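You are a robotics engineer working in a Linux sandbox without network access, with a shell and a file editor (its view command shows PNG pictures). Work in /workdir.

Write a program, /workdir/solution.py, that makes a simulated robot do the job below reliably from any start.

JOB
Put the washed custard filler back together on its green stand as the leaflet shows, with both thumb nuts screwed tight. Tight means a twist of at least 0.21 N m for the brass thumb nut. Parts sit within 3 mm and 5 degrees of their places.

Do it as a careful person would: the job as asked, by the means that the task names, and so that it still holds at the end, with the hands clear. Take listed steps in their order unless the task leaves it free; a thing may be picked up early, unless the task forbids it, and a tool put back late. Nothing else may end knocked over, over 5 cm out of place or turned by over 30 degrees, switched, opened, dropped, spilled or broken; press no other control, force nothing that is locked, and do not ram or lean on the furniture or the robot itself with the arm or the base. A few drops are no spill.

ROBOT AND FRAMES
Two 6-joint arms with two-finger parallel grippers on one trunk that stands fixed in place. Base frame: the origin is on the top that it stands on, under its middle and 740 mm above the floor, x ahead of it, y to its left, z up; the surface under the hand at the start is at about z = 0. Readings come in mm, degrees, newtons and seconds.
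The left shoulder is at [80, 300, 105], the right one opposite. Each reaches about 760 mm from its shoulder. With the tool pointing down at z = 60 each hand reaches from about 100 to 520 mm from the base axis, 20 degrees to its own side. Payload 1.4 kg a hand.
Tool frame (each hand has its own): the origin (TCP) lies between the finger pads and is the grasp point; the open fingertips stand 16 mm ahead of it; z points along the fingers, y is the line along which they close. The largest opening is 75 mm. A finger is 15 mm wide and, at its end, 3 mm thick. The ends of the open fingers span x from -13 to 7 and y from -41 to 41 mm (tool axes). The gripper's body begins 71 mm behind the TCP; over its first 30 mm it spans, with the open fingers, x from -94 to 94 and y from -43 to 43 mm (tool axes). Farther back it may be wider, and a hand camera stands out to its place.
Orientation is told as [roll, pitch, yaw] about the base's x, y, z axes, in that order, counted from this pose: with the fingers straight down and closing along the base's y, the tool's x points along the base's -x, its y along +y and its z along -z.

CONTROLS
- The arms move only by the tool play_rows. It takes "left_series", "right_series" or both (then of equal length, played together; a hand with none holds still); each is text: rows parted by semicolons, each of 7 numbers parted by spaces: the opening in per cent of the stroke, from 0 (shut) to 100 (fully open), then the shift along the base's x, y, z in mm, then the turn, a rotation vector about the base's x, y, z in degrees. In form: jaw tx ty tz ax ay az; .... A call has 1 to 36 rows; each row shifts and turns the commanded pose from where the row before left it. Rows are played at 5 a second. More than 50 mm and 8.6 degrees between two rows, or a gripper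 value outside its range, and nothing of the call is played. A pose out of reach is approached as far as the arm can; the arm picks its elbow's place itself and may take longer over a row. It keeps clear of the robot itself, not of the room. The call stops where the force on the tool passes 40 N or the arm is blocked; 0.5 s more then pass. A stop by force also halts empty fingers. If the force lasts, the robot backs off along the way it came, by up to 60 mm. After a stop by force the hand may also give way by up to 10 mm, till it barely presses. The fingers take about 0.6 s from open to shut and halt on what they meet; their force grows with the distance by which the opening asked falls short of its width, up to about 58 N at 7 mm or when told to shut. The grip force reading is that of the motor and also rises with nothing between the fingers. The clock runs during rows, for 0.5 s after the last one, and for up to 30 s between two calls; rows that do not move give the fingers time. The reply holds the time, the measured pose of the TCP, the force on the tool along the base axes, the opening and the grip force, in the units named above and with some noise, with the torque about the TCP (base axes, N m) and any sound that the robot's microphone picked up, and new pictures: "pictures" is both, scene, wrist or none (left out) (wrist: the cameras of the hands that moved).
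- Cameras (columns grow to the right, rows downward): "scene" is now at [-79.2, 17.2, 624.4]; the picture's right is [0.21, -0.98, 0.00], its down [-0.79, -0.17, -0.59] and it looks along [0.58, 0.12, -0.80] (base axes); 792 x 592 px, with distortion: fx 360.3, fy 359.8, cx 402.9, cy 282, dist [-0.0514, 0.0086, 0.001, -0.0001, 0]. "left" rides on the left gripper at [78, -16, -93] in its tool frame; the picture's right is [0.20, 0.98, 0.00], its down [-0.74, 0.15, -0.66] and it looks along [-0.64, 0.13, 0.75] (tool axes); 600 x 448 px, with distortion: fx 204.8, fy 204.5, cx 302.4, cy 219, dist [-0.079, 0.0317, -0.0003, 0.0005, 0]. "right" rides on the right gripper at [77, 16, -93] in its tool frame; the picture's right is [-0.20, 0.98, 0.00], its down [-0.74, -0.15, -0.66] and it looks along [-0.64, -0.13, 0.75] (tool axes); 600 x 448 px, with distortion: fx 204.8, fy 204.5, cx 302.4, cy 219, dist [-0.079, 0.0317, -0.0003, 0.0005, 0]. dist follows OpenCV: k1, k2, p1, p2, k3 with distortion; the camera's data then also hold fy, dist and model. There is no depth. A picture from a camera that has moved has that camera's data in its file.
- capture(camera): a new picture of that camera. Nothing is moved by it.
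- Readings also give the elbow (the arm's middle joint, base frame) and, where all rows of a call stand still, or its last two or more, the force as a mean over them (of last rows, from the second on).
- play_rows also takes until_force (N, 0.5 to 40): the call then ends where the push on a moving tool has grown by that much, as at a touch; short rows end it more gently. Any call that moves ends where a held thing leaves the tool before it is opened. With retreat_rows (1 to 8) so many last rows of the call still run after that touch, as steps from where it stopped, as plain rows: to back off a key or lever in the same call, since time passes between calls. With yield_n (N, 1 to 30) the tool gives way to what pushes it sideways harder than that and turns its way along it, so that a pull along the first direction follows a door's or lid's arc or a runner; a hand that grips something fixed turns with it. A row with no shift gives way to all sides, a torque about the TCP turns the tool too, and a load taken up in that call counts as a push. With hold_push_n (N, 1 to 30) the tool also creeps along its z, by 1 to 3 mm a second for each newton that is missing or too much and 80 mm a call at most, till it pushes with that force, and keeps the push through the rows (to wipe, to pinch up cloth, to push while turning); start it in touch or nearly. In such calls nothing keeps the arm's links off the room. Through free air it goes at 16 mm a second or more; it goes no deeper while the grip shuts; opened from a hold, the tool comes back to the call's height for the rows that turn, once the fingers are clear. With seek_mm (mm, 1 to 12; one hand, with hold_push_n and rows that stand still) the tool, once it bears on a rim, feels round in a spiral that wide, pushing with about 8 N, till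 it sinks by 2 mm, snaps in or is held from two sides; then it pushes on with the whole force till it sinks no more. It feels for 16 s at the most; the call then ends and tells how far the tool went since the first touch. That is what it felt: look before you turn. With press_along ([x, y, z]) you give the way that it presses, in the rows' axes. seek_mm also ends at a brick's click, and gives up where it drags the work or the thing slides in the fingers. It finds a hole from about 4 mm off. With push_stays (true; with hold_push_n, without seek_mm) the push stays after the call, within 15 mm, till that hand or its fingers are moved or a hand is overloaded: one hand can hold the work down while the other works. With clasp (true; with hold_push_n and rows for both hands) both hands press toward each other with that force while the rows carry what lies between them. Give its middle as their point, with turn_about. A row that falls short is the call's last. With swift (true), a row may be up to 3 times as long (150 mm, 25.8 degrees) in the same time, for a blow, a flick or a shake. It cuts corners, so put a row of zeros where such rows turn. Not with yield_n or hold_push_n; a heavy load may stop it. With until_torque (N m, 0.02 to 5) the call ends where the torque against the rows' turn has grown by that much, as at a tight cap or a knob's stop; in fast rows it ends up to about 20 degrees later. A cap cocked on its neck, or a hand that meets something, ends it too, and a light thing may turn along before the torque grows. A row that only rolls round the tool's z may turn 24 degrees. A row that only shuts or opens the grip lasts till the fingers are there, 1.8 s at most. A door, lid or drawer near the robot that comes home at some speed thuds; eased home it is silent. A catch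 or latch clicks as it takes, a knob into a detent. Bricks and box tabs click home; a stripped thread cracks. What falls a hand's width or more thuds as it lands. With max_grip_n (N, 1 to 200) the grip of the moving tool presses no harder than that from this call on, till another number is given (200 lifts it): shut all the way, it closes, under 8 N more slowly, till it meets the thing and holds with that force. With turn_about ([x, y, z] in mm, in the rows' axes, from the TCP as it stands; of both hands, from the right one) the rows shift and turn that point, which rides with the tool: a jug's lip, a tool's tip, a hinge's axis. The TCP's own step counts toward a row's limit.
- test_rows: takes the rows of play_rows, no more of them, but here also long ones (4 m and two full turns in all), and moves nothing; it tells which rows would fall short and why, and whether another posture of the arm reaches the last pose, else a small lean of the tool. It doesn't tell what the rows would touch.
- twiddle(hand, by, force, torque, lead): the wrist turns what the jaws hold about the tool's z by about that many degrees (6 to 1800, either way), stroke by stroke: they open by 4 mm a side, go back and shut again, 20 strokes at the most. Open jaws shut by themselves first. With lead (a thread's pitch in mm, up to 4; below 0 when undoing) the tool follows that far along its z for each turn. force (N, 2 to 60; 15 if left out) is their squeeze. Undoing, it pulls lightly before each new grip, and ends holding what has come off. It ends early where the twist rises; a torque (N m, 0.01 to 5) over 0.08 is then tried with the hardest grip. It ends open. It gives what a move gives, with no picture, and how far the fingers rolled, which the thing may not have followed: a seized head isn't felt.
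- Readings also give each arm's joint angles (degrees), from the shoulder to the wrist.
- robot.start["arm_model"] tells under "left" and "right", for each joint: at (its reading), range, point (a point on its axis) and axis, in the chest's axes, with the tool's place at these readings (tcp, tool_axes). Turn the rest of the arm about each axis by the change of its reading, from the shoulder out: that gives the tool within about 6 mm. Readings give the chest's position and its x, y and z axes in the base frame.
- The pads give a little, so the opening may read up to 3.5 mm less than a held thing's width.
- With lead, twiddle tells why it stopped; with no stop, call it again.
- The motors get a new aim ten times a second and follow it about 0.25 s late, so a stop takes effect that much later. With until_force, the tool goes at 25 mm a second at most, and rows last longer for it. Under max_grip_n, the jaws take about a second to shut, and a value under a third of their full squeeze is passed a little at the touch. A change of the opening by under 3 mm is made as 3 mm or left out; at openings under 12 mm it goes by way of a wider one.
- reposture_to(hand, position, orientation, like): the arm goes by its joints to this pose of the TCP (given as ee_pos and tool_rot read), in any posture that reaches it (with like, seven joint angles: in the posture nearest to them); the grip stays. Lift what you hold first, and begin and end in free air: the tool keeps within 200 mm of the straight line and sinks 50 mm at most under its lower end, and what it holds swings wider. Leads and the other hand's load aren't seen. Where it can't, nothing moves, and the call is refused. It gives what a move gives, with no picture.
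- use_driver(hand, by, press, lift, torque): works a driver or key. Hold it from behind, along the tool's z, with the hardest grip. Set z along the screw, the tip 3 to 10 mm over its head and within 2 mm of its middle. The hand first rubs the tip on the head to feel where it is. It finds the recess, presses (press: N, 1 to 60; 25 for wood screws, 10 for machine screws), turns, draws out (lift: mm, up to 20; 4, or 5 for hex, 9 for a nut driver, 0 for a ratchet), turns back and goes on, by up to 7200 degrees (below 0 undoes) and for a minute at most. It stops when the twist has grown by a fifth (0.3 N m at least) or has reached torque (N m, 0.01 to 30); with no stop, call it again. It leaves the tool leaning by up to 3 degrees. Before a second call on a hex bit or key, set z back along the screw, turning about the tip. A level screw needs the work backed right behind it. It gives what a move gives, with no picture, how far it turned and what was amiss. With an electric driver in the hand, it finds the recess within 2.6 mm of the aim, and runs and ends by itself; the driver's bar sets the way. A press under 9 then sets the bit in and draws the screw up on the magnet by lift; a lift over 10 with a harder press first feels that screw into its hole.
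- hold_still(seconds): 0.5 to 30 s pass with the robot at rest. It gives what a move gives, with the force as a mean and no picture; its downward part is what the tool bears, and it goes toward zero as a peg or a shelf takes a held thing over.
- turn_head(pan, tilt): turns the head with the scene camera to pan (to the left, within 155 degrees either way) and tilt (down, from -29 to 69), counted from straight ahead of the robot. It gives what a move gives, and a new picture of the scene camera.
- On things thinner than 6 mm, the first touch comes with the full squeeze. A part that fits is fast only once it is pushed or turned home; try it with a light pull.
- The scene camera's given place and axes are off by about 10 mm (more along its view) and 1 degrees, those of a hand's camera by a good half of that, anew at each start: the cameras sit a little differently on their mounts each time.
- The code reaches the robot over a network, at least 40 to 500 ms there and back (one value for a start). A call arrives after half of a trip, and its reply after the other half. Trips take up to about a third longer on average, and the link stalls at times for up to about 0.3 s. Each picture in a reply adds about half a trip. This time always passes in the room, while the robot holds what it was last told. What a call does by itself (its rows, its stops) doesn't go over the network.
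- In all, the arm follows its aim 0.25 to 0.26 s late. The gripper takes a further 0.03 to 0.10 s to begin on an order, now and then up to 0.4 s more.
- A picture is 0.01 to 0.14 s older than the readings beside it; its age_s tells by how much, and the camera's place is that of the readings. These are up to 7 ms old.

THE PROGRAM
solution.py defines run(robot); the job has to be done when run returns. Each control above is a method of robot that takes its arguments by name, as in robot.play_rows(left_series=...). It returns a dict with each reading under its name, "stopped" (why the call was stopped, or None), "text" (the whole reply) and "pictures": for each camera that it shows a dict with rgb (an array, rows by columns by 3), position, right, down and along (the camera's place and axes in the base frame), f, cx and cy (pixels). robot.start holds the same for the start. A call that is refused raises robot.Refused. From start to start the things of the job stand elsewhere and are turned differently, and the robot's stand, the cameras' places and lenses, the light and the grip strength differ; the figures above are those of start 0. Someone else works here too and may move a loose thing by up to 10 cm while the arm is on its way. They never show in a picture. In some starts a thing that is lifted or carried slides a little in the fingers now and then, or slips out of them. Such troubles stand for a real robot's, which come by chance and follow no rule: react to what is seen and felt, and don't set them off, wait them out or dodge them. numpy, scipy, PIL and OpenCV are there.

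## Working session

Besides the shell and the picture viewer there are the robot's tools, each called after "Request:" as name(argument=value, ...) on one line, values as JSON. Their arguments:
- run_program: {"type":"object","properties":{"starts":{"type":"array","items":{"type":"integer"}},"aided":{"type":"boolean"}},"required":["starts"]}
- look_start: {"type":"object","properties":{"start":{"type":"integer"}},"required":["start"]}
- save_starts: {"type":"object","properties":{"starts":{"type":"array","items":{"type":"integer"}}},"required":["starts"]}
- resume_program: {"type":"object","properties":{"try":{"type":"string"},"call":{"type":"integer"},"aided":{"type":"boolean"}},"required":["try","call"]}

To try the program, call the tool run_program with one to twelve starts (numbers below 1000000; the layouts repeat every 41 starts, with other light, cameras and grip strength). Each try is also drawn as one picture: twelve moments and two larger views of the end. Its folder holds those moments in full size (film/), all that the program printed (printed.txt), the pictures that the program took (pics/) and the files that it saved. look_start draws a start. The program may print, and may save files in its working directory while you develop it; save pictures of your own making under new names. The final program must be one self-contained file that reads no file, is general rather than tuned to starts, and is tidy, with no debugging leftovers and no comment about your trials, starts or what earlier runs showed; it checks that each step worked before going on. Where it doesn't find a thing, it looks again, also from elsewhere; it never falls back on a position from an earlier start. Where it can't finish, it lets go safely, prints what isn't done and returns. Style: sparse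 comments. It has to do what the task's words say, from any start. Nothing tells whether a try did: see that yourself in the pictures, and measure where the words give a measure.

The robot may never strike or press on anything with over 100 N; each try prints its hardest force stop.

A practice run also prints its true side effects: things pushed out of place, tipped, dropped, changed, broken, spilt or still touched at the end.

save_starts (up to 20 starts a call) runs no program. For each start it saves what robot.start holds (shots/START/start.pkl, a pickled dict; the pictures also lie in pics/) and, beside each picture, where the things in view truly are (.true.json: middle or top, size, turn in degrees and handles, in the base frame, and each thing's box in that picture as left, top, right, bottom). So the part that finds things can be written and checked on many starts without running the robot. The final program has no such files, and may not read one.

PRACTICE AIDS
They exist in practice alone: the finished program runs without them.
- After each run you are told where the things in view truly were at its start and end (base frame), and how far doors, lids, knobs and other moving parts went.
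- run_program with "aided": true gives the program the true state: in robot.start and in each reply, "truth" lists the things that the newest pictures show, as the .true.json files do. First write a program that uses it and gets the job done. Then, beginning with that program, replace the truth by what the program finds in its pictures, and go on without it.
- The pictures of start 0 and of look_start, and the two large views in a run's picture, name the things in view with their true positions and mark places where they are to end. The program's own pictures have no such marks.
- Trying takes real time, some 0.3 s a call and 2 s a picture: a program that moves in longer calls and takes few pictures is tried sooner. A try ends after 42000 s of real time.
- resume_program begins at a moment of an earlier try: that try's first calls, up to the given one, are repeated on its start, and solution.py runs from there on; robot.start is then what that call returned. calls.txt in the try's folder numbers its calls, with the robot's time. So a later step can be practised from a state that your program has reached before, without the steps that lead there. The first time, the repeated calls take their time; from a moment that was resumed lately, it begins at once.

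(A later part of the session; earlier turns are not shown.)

```bash
cd /workdir && ls && wc -l src/*.py
```

```text
__pycache__
acc.py
acc2.py
all.sh
ba.py
base.py
body.py
build.py
cal.py
cal2.py
crop.py
crop2.py
dbg.py
det.py
det2.py
det2s.py
drift.py
ed.py
fitkin.py
g1.py
g2.py
g3.py
g4.py
g5.py
g6.py
geo.py
grip.pkl
guard_d.pkl
guard_in.pkl
kin.py
last.sh
lib.py
log.sh
mont.py
mv.py
off.py
pics
plays.py
prof.py
prof2.py
prof3.py
prof4.py
pt.py
py
runs
seat.py
seat_s.py
sfm.py
shots
sim.py
solution.py
src
src_old43
src_old49
src_old50
src_old54
start0
t1.py
t2.py
t3.py
t4.py
t5.py
tab.py
tr.py
views0.pkl
vis.py
why.py
   167 src/dev.py
   124 src/p1_geo.py
   197 src/p2_shapes.py
   260 src/p3_vision.py
   327 src/p4_rig.py
   324 src/p5_world.py
   276 src/p6_plan.py
   646 src/p7_job.py
     5 src/x0.py
    12 src/x1.py
    45 src/x2.py
  2383 total
```

```bash
cd /workdir && cat src/p5*.py
```

```text
# ---------------------------------------------------------------- what is where

# Kind: how many, height of its foot, height and size of its coloured patch, least edge and colour match.
KINDS = {
    'gasket': (1, 16, 20, (52, 272), .6, .5), 'plate': (1, 16, 22, (52, 272), .52, .4),
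    'rack': (1, 0, 40, (111, 200), .5, .5), 'bar': (1, 3, 15, (28, 200), .5, .35),
    'valve': (3, 24, 55, (18, 18), .33, .3), 'piston': (3, 0, 25, (44, 44), .48, .45),
    'barrel': (3, 0, 31, (48, 48), .5, .5), 'nut': (2, 0, 12, (28, 28), .7, .4),
    'nozzle': (3, 0, 51, (32, 32), .52, .35),
}
STRIPS = ('gasket', 'plate', 'bar')
# How far each kind is tipped over in the ways that it can come to rest.
ATTITUDES = {'gasket': (0,), 'plate': (0,), 'rack': (0,), 'bar': (0, 90, 45, -45), 'valve': (84, 180),
             'piston': (0, 80, 112), 'barrel': (0, 90), 'nut': (0, 90, 180), 'nozzle': (0, 78, 180)}
LEVELS = (0, 8, 16, 46, 84, 152)
# What a match counts for when the part is not where and how such parts are put out to dry.
UNUSUAL = {'nozzle': 1, 'valve': .65, 'barrel': .85, 'piston': .9, 'nut': .95, 'bar': .95, 'gasket': .98, 'plate': .93, 'rack': .5}


def lying(kind, tilt):
    """The pose of a part that rests on z = 0, tipped so far, with its middle over the origin."""
    shape, R = SHAPES[kind], about(1, tilt)
    return pose([*-(R @ shape.centre)[:2], -(shape.corners @ R[2]).min()], R)


def leeway(kind, M, sigma):
    """The covariance of a resting part's pose, given that of its place."""
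    if kind in STRIPS or kind == 'rack':
        axes = np.kron(np.eye(2), about(2, heading(M[:3, 1]) - 90))
        roll, pitch = {'bar': (8, 2), 'rack': (.4, .4)}.get(kind, (1.5, 1))
        return axes @ spread(sigma, sigma, 3, pitch, roll, max(sigma / 3, 1.5)) @ axes.T
    if abs(M[2, 2]) > .9:
        return spread(sigma, sigma, 1, .4, .4, .1)
    return spread(sigma, sigma, 1, 3, 3, 3 + sigma)


class Part:
    def __init__(self, kind, M, match=0.):
        self.kind, self.shape, self.pose, self.match = kind, SHAPES[kind], M, match
        self.seat = self.arm = self.origin = None
        self.home = self.doubted = False
        self.seen_from, self.failed = np.inf, []

    def middle(self):
        return apply(self.pose, self.shape.centre)

    def on_table(self, view):
        """False if the part is at the table's height but the table is not seen around it."""
        around = ring(self.shape.radius + 12, 0)[:, :3] + self.middle() * [1, 1, 0]
        around = around[view.shows(around)]
        if self.middle()[2] > 50 or len(around) < 6:
            return True
        return sample(view.tint('pale', 1), view.project(around[None])).mean() > .5

    def over(self, tool):
        """How far the part stands above the finger ends."""
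        return apply(self.pose, self.shape.corners)[:, 2].max() - apply(tool, [0, 0, 16])[2]


class Obstacles:
    """Bodies (shape, pose) or (shape, pose, extra room to be left)."""

    def __init__(self, bodies):
        self.shapes = [body[0] for body in bodies]
        self.local = np.array([inverse(body[1]) for body in bodies])
        self.room = np.array([sum(body[2:]) for body in bodies])
        self.low, self.high = (np.array([getattr(s, end) for s in self.shapes]) for end in ('low', 'high'))

    def gap(self, bodies, enough=30., floor=True):
        """The least distance of the bodies from these obstacles and from the table."""
        least = enough
        for shape, M in bodies:
            if floor:
                least = min(least, apply(M, shape.corners)[:, 2].min())
            c = (self.local @ M @ np.r_[shape.centre, 1])[:, :3]
            for k in np.flatnonzero(length(c - c.clip(self.low, self.high)) - shape.radius < max(least, 0) + self.room):
                X, reach = apply(self.local[k] @ M, shape.surface()), max(least, 0) + self.room[k]
                X = X[((X > self.low[k] - reach) & (X < self.high[k] + reach)).all(1)]
                if len(X):
                    least = min(least, self.shapes[k].gap(X).min() - self.room[k])
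        return least


class World:
    def __init__(self, robot):
        self.robot, self.calibration = robot, Calibration()
        self.arms = [Arm(robot, name, self.calibration) for name in SIDES]
        self.parts, self.fixtures, self.ghosts = [], {}, []
        self.has_stand, self.reference, self.bound = False, STAND, 470.

    def bodies(self, skip=(), stand=True):
        """Everything known but the arms' moving links."""
        M = self.calibration.stand()
        for part in self.parts:
            if part.arm:
                part.pose = part.arm.tool() @ part.arm.grip
            elif part.seat is not None:
                part.pose = M @ part.seat
        return [*((PEDESTAL, self.calibration.base(side) @ pose([60, 300 * side, 0])) for side in SIDES.values()), *self.fixtures.values(),
                *[(STAND, M)] * (stand and self.has_stand), *((p.shape, p.pose) for p in self.parts if p not in skip)]

    def obstacles(self, arm, skip, other_at, guard):
        """What an arm has to keep off, with room for the guard that keeps the robot clear of itself."""
        other = self.arms[arm is self.arms[0]].bodies(other_at)
        things = [(shape, M, guard * (shape is PEDESTAL)) for shape, M in self.bodies([arm.held, *skip])]
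        return [*things, *((*body, guard + 15) for body in other), (MAST, pose(), .7 * guard),
                (WALL, pose([300, self.bound, 0]))]

    def keep_bound(self):
        """The arms stay within a hand's width of where things are known to stand."""
        self.bound = max([self.bound] + [part.middle()[1] + part.shape.radius / 2 + 52 for part in self.parts])

    def scene_view(self, picture):
        given = pose(picture['position'], Rotation.from_matrix(
            np.transpose([picture[axis] for axis in ('right', 'down', 'along')])).as_matrix())
        view = View(picture, given)
        view.eye = lambda x: given @ nudge(pose(), x[Calibration.SCENE])
        view.own, view.blurred = [body for arm in self.arms for body in arm.bodies()], True
        return view

    def wrist_view(self, arm):
        view = View(arm.picture(), pose())
        view.eye, view.blurred = arm.eye(), False
        view.pose = view.eye(self.calibration.x)
        view.mounted = [shape for shape, _ in arm.hand(pose(), arm.opening)[:2]]
        view.side, view.own = arm.side, self.arms[arm is self.arms[0]].bodies()
        return view

    def prepare(self, view, skip=(), stand=True):
        view.pose = view.eye(self.calibration.x)
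        view.bodies = view.own + self.bodies([*skip, *(part for part in self.parts if part.doubted)], stand)
        if not view.blurred:
            tool = view.pose @ inverse(self.calibration.mount(view.side))
            view.bodies += [(shape, tool) for shape in view.mounted]
        return view

    def gauge_gripper(self, arm):
        known = self.calibration
        return known.measure(View(arm.picture(), pose()), gripper_edges(arm.side, arm.opening),
                             lambda x: known.mount(arm.side, x), lambda x: pose())

    def gauge(self, view):
        """Learns from the stand, if it is in sight; where it is not as expected, it may have been shifted."""
        known, plates = self.calibration, [part for part in self.parts if part.kind == 'plate' and part.home]
        self.reference = PLATED_STAND if plates else STAND
        share = visible_edges(self.prepare(view, plates, stand=False), self.reference, known.stand())[2]
        for shift, needed, least in (0, .18, .4), (5, .35, .6), (35, .45, .65):
            if share > needed:
                before = known.P.copy()
                known.loosen(shift, shift / 3)
                if known.measure(view, self.reference, view.eye, known.stand, least):
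                    return True
                known.P = before
        return False

    def find_stand(self, view):
        self.prepare(view, stand=False)
        for x, y, yaw in patches(view, 'green', 8, (70, 280), 3):
            M = locate([view], STAND, pose([x, y, 0], about(2, yaw)), spread(15, 20, 6, .5, .5, 4), count=800)
            if min(quality([view], STAND, M)[:2]) > .45:
                known = self.calibration
                known.origin, known.x[known.STAND] = pose([*M[:2, 3], 0], about(2, heading(M[:3, 0]))), 0
                known.loosen(30, 6)
                self.has_stand = True
                return self.gauge(view)
        return False

    def find_leaflet(self, view):
        shape, found = LEAFLET, []
        self.fixtures.pop('leaflet', None)
        self.prepare(view)
        for x, y in product(range(450, 700, 50), range(-300, 400, 60)):
            M = search([view], shape, pose([x, y, 0]), spread(20, 25, 1, .3, .3, 2), 150, 3)
            edge, _, share = quality([view], shape, M)
            found.append((edge * min(share, .7), len(found), M))
        score, _, M = max(found)
        if score > .25:
            self.fixtures['leaflet'] = shape, locate([view], shape, M, spread(5, 5, 1, .3, .3, 1))
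        return score > .25

    def find_rails(self, views):
        plate = next(part for part in self.parts if part.kind == 'plate')
        for view in views:
            self.prepare(view)
        starts = [pose([*plate.pose[:2, 3], 0], plate.pose[:3, :3] @ about(2, yaw)) for yaw in (0, 180)]
        found = [locate(views, RAILS, M, spread(15, 15, .5, .2, .2, 2)) for M in starts]
        M = max(found, key=lambda M: sum(quality(views, RAILS, M)[:2]))
        if quality(views, RAILS, M)[0] > .4:
            self.fixtures['rails'] = RAILS, M

    def count(self, kind):
        return sum(part.kind == kind and not part.doubted for part in self.parts)

    def missing(self):
        return [kind for kind, (count, *_) in KINDS.items() if self.count(kind) < count]

    def match(self, view, kind, M, expected=False):
        """How well a part of this kind at M fits the picture; below 1 it is not there."""
        edge, colour, share = quality([view], SHAPES[kind], M)
        edge, colour = edge / KINDS[kind][4], colour / KINDS[kind][5]
        if kind == 'nozzle':
            return (edge + .25 * (min(colour, 1.2) - .5)) * min(1, share / .55)
        return max(min(edge, (edge + colour) / 2, 1.3 * colour), .8 * edge * expected) * min(1, share / .45)

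    def guesses(self, view, kind, X, yaw):
        """Poses in which a part could rest on the ray through X, in groups; the usual one comes first."""
        shape, eye = SHAPES[kind], view.pose[:3, 3]
        yield [pose([*X[:2], KINDS[kind][1]], about(2, yaw))]
        flats = Obstacles([body for body in self.bodies([p for p in self.parts if p.doubted]) if body[0].planes])
        for tilt, level in product(ATTITUDES[kind], LEVELS):
            rest = lying(kind, tilt)
            spot = eye + (X - eye) * (level + apply(rest, shape.painted.centre)[2] - eye[2]) / (X[2] - eye[2])
            under, over = (flats.gap([(DOT, pose([*spot[:2], level + z]))], 1, False) for z in (-2, 6))
            if (not level or under < 0 < over) and (tilt or abs(level - KINDS[kind][1]) > 4):
                yaws = range(0, 360, 45) if tilt % 180 and kind not in STRIPS else [yaw]
                yield [pose([*spot[:2], level], about(2, way)) @ rest for way in yaws]

    def explain(self, view, kind, X, yaw):
        """The part that best fits a patch of its colour at X."""
        shape, best, size = SHAPES[kind], Part(kind, pose()), KINDS[kind][3][1]
        for unusual, group in enumerate(self.guesses(view, kind, X, yaw)):
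            rough = [search([view], shape, M, leeway(kind, M, 8 + size / 30), 60 + size, 2) for M in group]
            for M in sorted(rough, key=lambda M: merit(view, shape, M))[-2:]:
                if kind in STRIPS:
                    M = slid(view, shape, fit([view], shape, M, M, leeway(kind, M, 4))[0])
                part = Part(kind, locate([view], shape, M, leeway(kind, M, 4), count=100, rounds=2))
                part.match = self.match(view, kind, part.pose) * (UNUSUAL[kind] * part.on_table(view) if unusual else 1)
                best = max(best, part, key=lambda p: p.match + .15 * (p.match > 1 and lean(p.pose) < 20))
            if best.match > 1.3 and kind not in STRIPS:
                break
        return best

    def candidates(self, view, kind):
        shape, (height, size) = SHAPES[kind], KINDS[kind][2:4]
        for x, y, yaw in patches(view, shape.colour, height, size, 3 if size[1] > 60 else 8):
            yield self.explain(view, kind, np.array([x, y, height]), yaw)

    def discover(self, view, kind):
        for part in sorted(self.candidates(self.prepare(view), kind), key=lambda part: -part.match):
            skip = [p for p in self.parts if p.doubted or (p.kind, kind) == ('rack', 'valve')]
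            known, middle = Obstacles([(MAST, pose(), 15), *self.bodies(skip)]), part.middle()
            alone = known.gap([(part.shape, part.pose)], 0, False) > -10 and known.gap([(DOT, pose(middle))], 1, False) > 0
            ghosts = sum(k == kind and length(X - middle) < 25 for k, X in self.ghosts)
            if part.match > 1 + .15 * ghosts and self.count(kind) < KINDS[kind][0] and alone:
                self.adopt(part)

    def adopt(self, part):
        doubted = [p for p in self.parts if p.kind == part.kind and p.doubted]
        if doubted:
            old = min(doubted, key=lambda p: length(p.middle() - part.middle()))
            part.failed = old.failed
            self.parts.remove(old)
        self.parts.append(part)
        self.keep_bound()

    def doubt(self, part):
        """Marks a part as missing; its last place stays an obstacle till it is found."""
        if part.pose[2, 3] > 40:
            part.pose = pose([*part.pose[:2, 3], 0], part.pose[:3, :3])
        part.doubted, part.seat, part.home = True, None, False

    def scan(self, view):
        for kind in self.missing():
            self.discover(view, kind)
            if kind == 'plate' and self.count('plate') and 'rails' not in self.fixtures:
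                self.find_rails([view])

    def refine(self, view, part, sigma):
        """Looks for a loose part near where it was seen; tells whether it is there."""
        self.prepare(view, [p for p in self.parts if p is part or (p.kind, part.kind) == ('valve', 'rack')])
        M = locate([view], part.shape, part.pose, leeway(part.kind, part.pose, sigma), count=40 * sigma + 100)
        if sigma > 7 and (part.kind in STRIPS or lean(M) > 30):
            other = self.explain(view, part.kind, part.middle(), heading(part.pose[:3, 1]) - 90).pose
            if merit(view, part.shape, other) > merit(view, part.shape, M) + .05:
                M = other
        match = self.match(view, part.kind, M, True)
        if match > .9:
            part.pose, part.match = M, match
        return match > .9

    def review(self, view, reach=330):
        """Improves the loose parts that a hand's picture shows well."""
        for part in self.parts:
            distance = length(part.middle() - view.pose[:3, 3])
            if part.seat is None and part.arm is None and not part.doubted and distance < min(reach, part.seen_from + 30):
                if visible_edges(self.prepare(view, [part]), part.shape, part.pose)[2] > .6:
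                    if self.refine(view, part, 6):
                        part.seen_from = distance

    def weigh(self, view, arm):
        """Measures how the held part sits in the fingers; tells whether it was seen there."""
        part, tool = arm.held, view.pose @ inverse(self.calibration.mount(arm.side))
        self.prepare(view, [part])
        expected = tool @ arm.taken
        lever = np.eye(6)
        lever[:3, 3:] = np.radians(np.cross(np.eye(3), expected[:3, 3] - apply(tool, PAD)).T)
        lever = lever @ np.kron(np.eye(2), tool[:3, :3])
        snug, slid = (lever @ spread(*s) @ lever.T for s in ((1.2, .4, 1, 1, 2.5, 1), (5, .6, 5, 1.5, 10, 1.5)))
        M = fit([view], part.shape, tool @ arm.grip, expected, snug, (3, 2, 2))[0]
        N = locate([view], part.shape, tool @ arm.grip, slid, count=600, rounds=5)
        near, far = (quality([view], part.shape, option)[0] for option in (M, N))
        if far * min(1, extent(view, part.shape, N) / (.95 * extent(view, part.shape, M) + 1e-6)) > near + .06:
            M, near = N, far
            arm.taken = inverse(tool) @ N
        if near > .3:
            arm.grip = inverse(tool) @ M
        return near > .3

    def seated(self, view, part, seat, proud):
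        """Where the part is in the stand's frame, if it is seen on its seat or up to so far above it."""
        self.prepare(view, [part])
        stand, shape, found = self.calibration.stand(), part.shape, [(0, 0, None)]
        cov = spread(.5, .5, 2, .7, .7, .3)
        for height in np.arange(0, proud + 1, 4.):
            start = stand @ shifted(seat, height * UP)
            for M in fit([view], shape, start, start, cov)[0], locate([view], shape, start, 2 * cov, count=150, rounds=3):
                edge, colour, _ = quality([view], shape, M)
                M = inverse(stand) @ M
                like = edge > .55 if shape.colour in ('white', 'steel') else edge > .4 and colour > .2
                if like and M[2, 3] > seat[2, 3] - 3:
                    found.append((edge + .6 * colour - abs(M[2, 3] - seat[2, 3]).clip(0, 3) / 100, len(found), M))
        return max(found)[2]
```

```bash
cd /workdir && cat src/p6*.py
```

```text
# ---------------------------------------------------------------- planning

PARK = np.array([0., -42., 90., 42., 90., 0.])
# Width in the fingers, how low they reach on it, their squeeze, how far off its guides still catch it, and
# the height of its foot where it meets them, where it is let go and where it sits.
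Fit = namedtuple('Fit', 'width reach squeeze catch entry release seat')
FITS = {
    'gasket': Fit(52, -3, 30, 1.2, STUD_TOP, 85, SHELF), 'nozzle': Fit(32, 37.5, 25, 4, 84, 73, 48),
    'valve': Fit(18, 24.5, 25, 3.5, 99, 88, 77.3), 'barrel': Fit(43, 38, 22, 3, 99, 84, 84),
    'plate': Fit(52, -4, 200, 1.2, STUD_TOP, BARREL_TOP, BARREL_TOP), 'nut': Fit(28, 3.5, 30, 2, STUD_TOP, 159.5, 159.5),
    'piston': Fit(16, 46, 40, 2.3, 152, 118.6, 118.6), 'bar': Fit(28, 2.5, 50, 2.3, 205.6, 188.1, 188.1),
}
PITCH, THREAD_END = 1.25, 140
TILTS = (10, 17, 24, 31, 38, 45, 53)
LEAN = 8
# Room left to the robot's own body: what its guard always accepts, and the least that it may.
ROOMY, SNUG = 20, -3
BACK = pose([0, 0, -42])


def parked(arm):
    return abs(arm.angles() - PARK).max() < 8


def facing(yaw, tilt, roll=0):
    return about(2, yaw) @ about(1, -tilt) @ about(0, roll) @ FLIP


def tip_depth(R):
    """How far the finger ends reach below the pads' middle."""
    return -min((R @ ([x, 0, z] - PAD))[2] for z, xs, _ in FINGER[:3] for x in xs)


def holding(kind, yaw, tilt, along=0):
    """The tool's pose in a part's own frame."""
    R = facing(yaw, tilt)
    return pose([0, along, FITS[kind].reach + min(tip_depth(R), 11.5)] - R @ PAD, R)


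def sideways(tool):
    """Whether one finger is under the other, so that the hand has to back out before it can rise."""
    return abs(tool[..., 2, 1]) > .5


def width(kind, grip):
    """The width between the pads of a part whose pose in the tool's frame is grip."""
    return 18 if kind == 'bar' and abs(grip[1, 2]) > .7 else FITS[kind].width


class Planner:
    def __init__(self, world, arm, skip=(), other_at=None, guard=ROOMY):
        self.world, self.arm, self.guard = world, arm, guard
        bodies = world.obstacles(arm, skip, other_at, guard)
        self.obstacles, self.for_load = Obstacles(bodies), Obstacles([body[:2] for body in bodies])
        self.for_upper = Obstacles([body for body in bodies if body[0].high[2] > PEDESTAL.high[2] or body[1][2, 3] > 60])

    def gap(self, q, opening, enough=25., fingers_up=0., load=True):
        arm = self.arm
        tips, *rest, upper, fore, wrist = arm.bodies(q, opening)
        hand = [(tips[0], shifted(tips[1], fingers_up * UP)), *rest, wrist]
        least = self.for_upper.gap([upper], self.obstacles.gap([*hand, fore], enough), False)
        if load and arm.held:
            hand.append((arm.held.shape, tips[1] @ arm.grip))
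            least = self.for_load.gap(hand[-1:], least)
        return Obstacles([(*upper, self.guard - 6)]).gap(hand, least, False)

    def passable(self, stops, margin, ends):
        arm = self.arm
        path = np.vstack([np.linspace(a, b, int(abs(b - a).max() / 2.5) + 2)[1:] for a, b in zip(stops, stops[1:])])
        tools = np.array([forward(arm.side, q) for q in (stops[0], *path)])
        if length(wrist_point(arm.side, tools)[:, :2]).min() < 25:
            return False
        along = np.cumsum(length(np.diff(tools[:, :3, 3], axis=0)))
        need = np.minimum(margin, np.minimum(ends[0] + .2 * along, ends[1] + .2 * (along[-1] - along)) - 2)
        return all(self.gap(path[k], arm.span(), need[k] + 1) >= need[k] for k in RNG.permutation(len(path)))

    def route(self, goal, margin=25.):
        arm = self.arm
        start = arm.angles()
        ends = [self.gap(q, arm.span(), margin) for q in (start, goal)]
        options = [[start, goal]]
        for k in range(240):
            raised = np.zeros((2, 6))
            raised[:, 1:4] = RNG.uniform([-45, -35, -20], [5, 30, 15], (2, 3)) * (k + 12) / 150
            raised[:, 4:] = RNG.normal(0, k / 12, (2, 2))
            between = np.array([RNG.uniform(0, .15), RNG.uniform(.85, 1)] if k % 3 else [RNG.uniform(.1, .9)])
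            vias = start + np.outer(between, goal - start) + raised[:len(between)]
            options.append([start, *arm.within(vias), goal])
        options.sort(key=lambda stops: length(np.diff(stops, axis=0) * [1, 1, 1, .6, .5, .3]).sum())
        for allowed in (margin, margin / 2, 6):
            for stops in options:
                if self.passable(stops, allowed, ends):
                    return stops
        raise Trouble(f'no free way for the {arm.name} arm')

    def vantage(self, points, earlier=(), margin=35., distances=(150, 360)):
        """A posture from which the hand's camera sees most of the points, unlike the earlier ones."""
        arm, world = self.arm, self.world
        middle, mount = points.mean(0), world.calibration.mount(arm.side)
        outward, tools = heading(arm.outward(middle)), []
        for yaw, tilt, roll, x, y, far in RNG.uniform((-100, -35, -45, -.6, -.8, distances[0]),
                                                      (100, 50, 45, .6, -.2, distances[1]), (3000, 6)):
            R, ray = facing(outward + yaw, tilt, roll), np.array([x, y, 1])
            tools.append(pose(middle - R @ apply(mount, far * ray / length(ray)), R))
        tools = np.array(tools)
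        qs = arm.solve(tools)
        usable = (arm.room(qs) > 4) & (tools[:, 2, 3] > 125)
        view, ranked = View(world.robot.start['pictures'][arm.name], pose()), []
        around = [body for body in world.bodies(stand=False) if body[0].high[2] > 100]
        for M, q in zip(tools[usable][:200], qs[usable]):
            view.pose, view.bodies = M @ mount, arm.hand(M, arm.opening)[:2] + around
            novelty = min([length((q - other) * [1.5, 1.5, 1.5, 1.5, 1, .6]) for other in earlier] + [90])
            score = view.shows(points).mean() + novelty / 200 - length(view.pose[:3, 3] - middle) / 800
            ranked.append((score, tuple(q)))
        for _, q in sorted(ranked, reverse=True):
            if self.gap(np.array(q), arm.opening, margin + 1) > margin:
                return np.array(q)
        raise Trouble(f'the {arm.name} hand has nowhere to look from')

    def strain(self, tools, rise, kind=None):
        """How awkward each tool pose is, with room to rise from it; inf where out of reach."""
        arm, raised = self.arm, tools + pose(rise * UP) - pose()
        q = arm.solve(tools)
        low, high = arm.room(q), arm.room(arm.solve(raised))
        leaning = arm.room(arm.solve(arm.leaned(raised, LEAN, PAD, kind in STRIPS)))
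        cost = (14 - np.minimum(low, high)).clip(0, 30) + abs(q[:, 4] - 90) / 5 + abs(q[:, 5]) / 20
        return np.where((low > 2) & (np.maximum(high, leaning) > 2), cost + 12 * (high < 2), np.inf)

    def crowding(self, M, opening, rise, kind=None):
        """How tight it is round the hand on its way up from M; inf where it would touch."""
        least = 16.
        for z in np.linspace(0, rise, int(rise / 25) + 2):
            q = self.arm.solve(self.arm.eased(shifted(M, z * UP), LEAN, PAD, kind in STRIPS))
            least = self.gap(q, opening, least, 7., False)
            if not least >= 4:
                return np.inf
        return 120 * (1 / least - 1 / 16)

    def best(self, tools, opening, rise, kind=None, extra=0.):
        """Cost and index of the best of these tool poses."""
        costs, found = self.strain(tools, rise, kind) + extra, (np.inf, None)
        for k in np.argsort(costs):
            if costs[k] >= found[0] - 2:
                break
            cost = costs[k] + self.crowding(tools[k], opening, rise, kind)
            if cost < found[0]:
                found = cost, k
        return found

    def setting(self, kind, grip, places, rise):
        """Cost and index of the best of these poses for a part that is held so."""
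        tools = places @ inverse(grip)
        trapped = sideways(tools) & (self.arm.room(self.arm.solve(tools @ BACK)) < 4)
        return self.best(tools, width(kind, grip) + 12, rise, kind, np.where(trapped, np.inf, 0))


@lru_cache(maxsize=None)
def strip_holds(kind):
    shape, holds = SHAPES[kind], []
    offsets = {'gasket': (12, 30, 48, 66), 'plate': (12, 28, 44), 'bar': (15, 30, 44, 58)}[kind]
    for tilt, along, yaw, roll in product((-38, -35, -31, -24, -17, 0, 28, 35, *TILTS),
                                          (0, *offsets, *np.negative(offsets)), (-90, 90), (0, -90, 90)):
        M = pose(shape.centre, about(1, roll)) @ pose(-shape.centre) @ holding(kind, yaw, tilt, along)
        hand = [(palm(1), M), (camera(1), M), (camera(-1), M)]
        if (kind == 'bar' or not roll) and Obstacles([(shape, pose())]).gap(hand, 7, False) > 6:
            holds.append((abs(tilt) + abs(along) / (2 if kind == 'plate' else 5), M))
    return holds


def grasps(part):
    """Families of tool poses on a part, each with a cost; one family holds it the same way."""
    kind, M = part.kind, part.pose
    if kind in STRIPS:
        families = [(cost, [hold]) for cost, hold in strip_holds(kind)]
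    elif abs(M[2, 2]) > .9:
        families = [(abs(tilt) + 15 * (tilt < 10), [holding(kind, yaw, tilt + 180 * (M[2, 2] < 0))
                                                    for yaw in range(0, 360, 15)])
                    for tilt in (-38, -31, -22, -12, 0, *TILTS)]
    else:
        families = [(abs(tilt), [holding(kind, heading(M[2, :2]) + yaw, tilt) for yaw in (0, -15, 15, 180, 165, 195)])
                    for tilt in range(-130, 131, 10)]
    for cost, holds in families:
        tools = M @ np.array(holds)
        aside = abs(tools[:, 2, 1]) * (width(kind, inverse(holds[0])) / 2 + 12)
        sunk = (aside + [1.2 + tip_depth(T[:3, :3]) - apply(T, PAD)[2] for T in tools]).clip(0)
        tools[:, 2, 3] += sunk
        usable = (sunk < 10) & (tools[:, 2, 2] < -.5)
        for failed in part.failed:
            usable &= abs(tools - failed)[:, :3, :3].max((1, 2)) > .2
        if usable.any():
            yield cost, tools[usable]


def settings(kind, seat):
    """The poses in which a part sits equally well."""
    return np.array([seat @ pose(R=about(2, yaw)) for yaw in range(0, 360, 180 if kind in STRIPS else 15)])


def plan_move(world, part, places, rise, arms=None):
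    """Cost, arm and grasp of the best way to bring the part to one of the places."""
    kind, found = part.kind, (np.inf, None, None)
    for guard, arm in product((ROOMY, SNUG), arms or world.arms):
        taker, setter = (Planner(world, arm, [part], PARK, room) for room in (guard, ROOMY))
        options = []
        for cost, tools in grasps(part):
            cost += 80 * (guard == SNUG)
            if cost < found[0]:
                bound = cost + taker.strain(tools, 40, kind).min()
                if bound < found[0]:
                    ends = places @ inverse(part.pose) @ tools[0]
                    options.append((bound + setter.strain(ends, rise, kind).min(), cost, tools))
        for bound, cost, tools in sorted(options, key=lambda option: option[0]):
            if bound >= found[0] - 2:
                break
            pick, k = taker.best(tools, width(kind, inverse(tools[0]) @ part.pose) + 18, 40, kind)
            if k is not None:
                cost += pick + setter.setting(kind, inverse(tools[k]) @ part.pose, places, rise)[0]
                if cost < found[0]:
                    found = cost, arm, tools[k]
    return found


def rests(world, part):
    """Free places to put a part down, the handiest first; each is a set of like poses."""
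    kind, shape = part.kind, part.shape
    things = Obstacles([(MAST, pose()), *(body for body in world.bodies([part]) if body[0] is not RAILS)])
    if kind in STRIPS and 'rails' in world.fixtures:
        for yaw, y, x in product((0, -20, 20), (0, -20, 20), (-90, -50, 0, 50)):
            M = world.fixtures['rails'][1] @ pose([x, y, RAILS.high[2]], about(2, yaw))
            if things.gap([(shape, M)], 21, False) > 20:
                yield settings(kind, M)
    things, spots = Obstacles([(MAST, pose()), *world.bodies([part])]), []
    for x, y in product(range(150, 520, 25), range(-300, int(world.bound) - 80, 25)):
        room = things.gap([(DOT, pose([x, y, 10]))], 90, False)
        if room > 50:
            spots.append((length([x - 280, y]) / 6 - room, x, y))
    taken = []
    for _, x, y in sorted(spots):
        if len(taken) < 8 and all(length([x - a, y - b]) > 70 for a, b in taken):
            taken.append((x, y))
    for tilt, (x, y) in product(ATTITUDES[kind][:1 if kind in STRIPS else 2], taken):
        for yaw in range(0, 360, 30) if tilt or kind in STRIPS else [0]:
            M = pose([x, y, 0], about(2, yaw)) @ lying(kind, tilt)
            if (tilt or kind != 'valve') and things.gap([(shape, M)], 21, False) > 20:
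                yield settings(kind, M)


def onward(world, part, stops, places, rise):
    """Whether the part could be brought to one of the places if it were put down at these stops."""
    state = part.pose, part.arm, part.failed
    part.pose, part.arm, part.failed = stops[0], None, []
    cost = plan_move(world, part, places, rise)[0]
    part.pose, part.arm, part.failed = state
    return cost < np.inf


def plan_strokes(world, arm, nut, seat):
    """Sweep, tilt and starting yaw of the widest clockwise stroke that the arm can give a nut on this seat.
    Sweeps are whole facets of the knurl, so that a new grip does not turn the nut."""
    planner, found = Planner(world, arm, [nut], PARK), (0, 0, 0)
    for tilt in TILTS[:6]:
        tools = np.array([seat @ holding('nut', yaw, tilt) for yaw in range(0, -360, -5)])
        low, high = arm.solve(tools), arm.solve(tools + pose(8 * UP) - pose())
        ok = np.minimum(arm.room(low), arm.room(high)) > 4
        ok[ok] = [planner.gap(q, FITS['nut'].width + 14, 8, 7., False) > 7 for q in low[ok]]
        run = best = 0
        for k, free in enumerate(np.tile(ok, 2)):
            run = (run + 5) * free
            if run > best:
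                best, middle = run, run / 2 - 2.5 - 5 * k
        sweep = min((best - 5) // 30 * 30, 120)
        if sweep > found[0]:
            found = sweep, tilt, middle + sweep / 2
    return found
```

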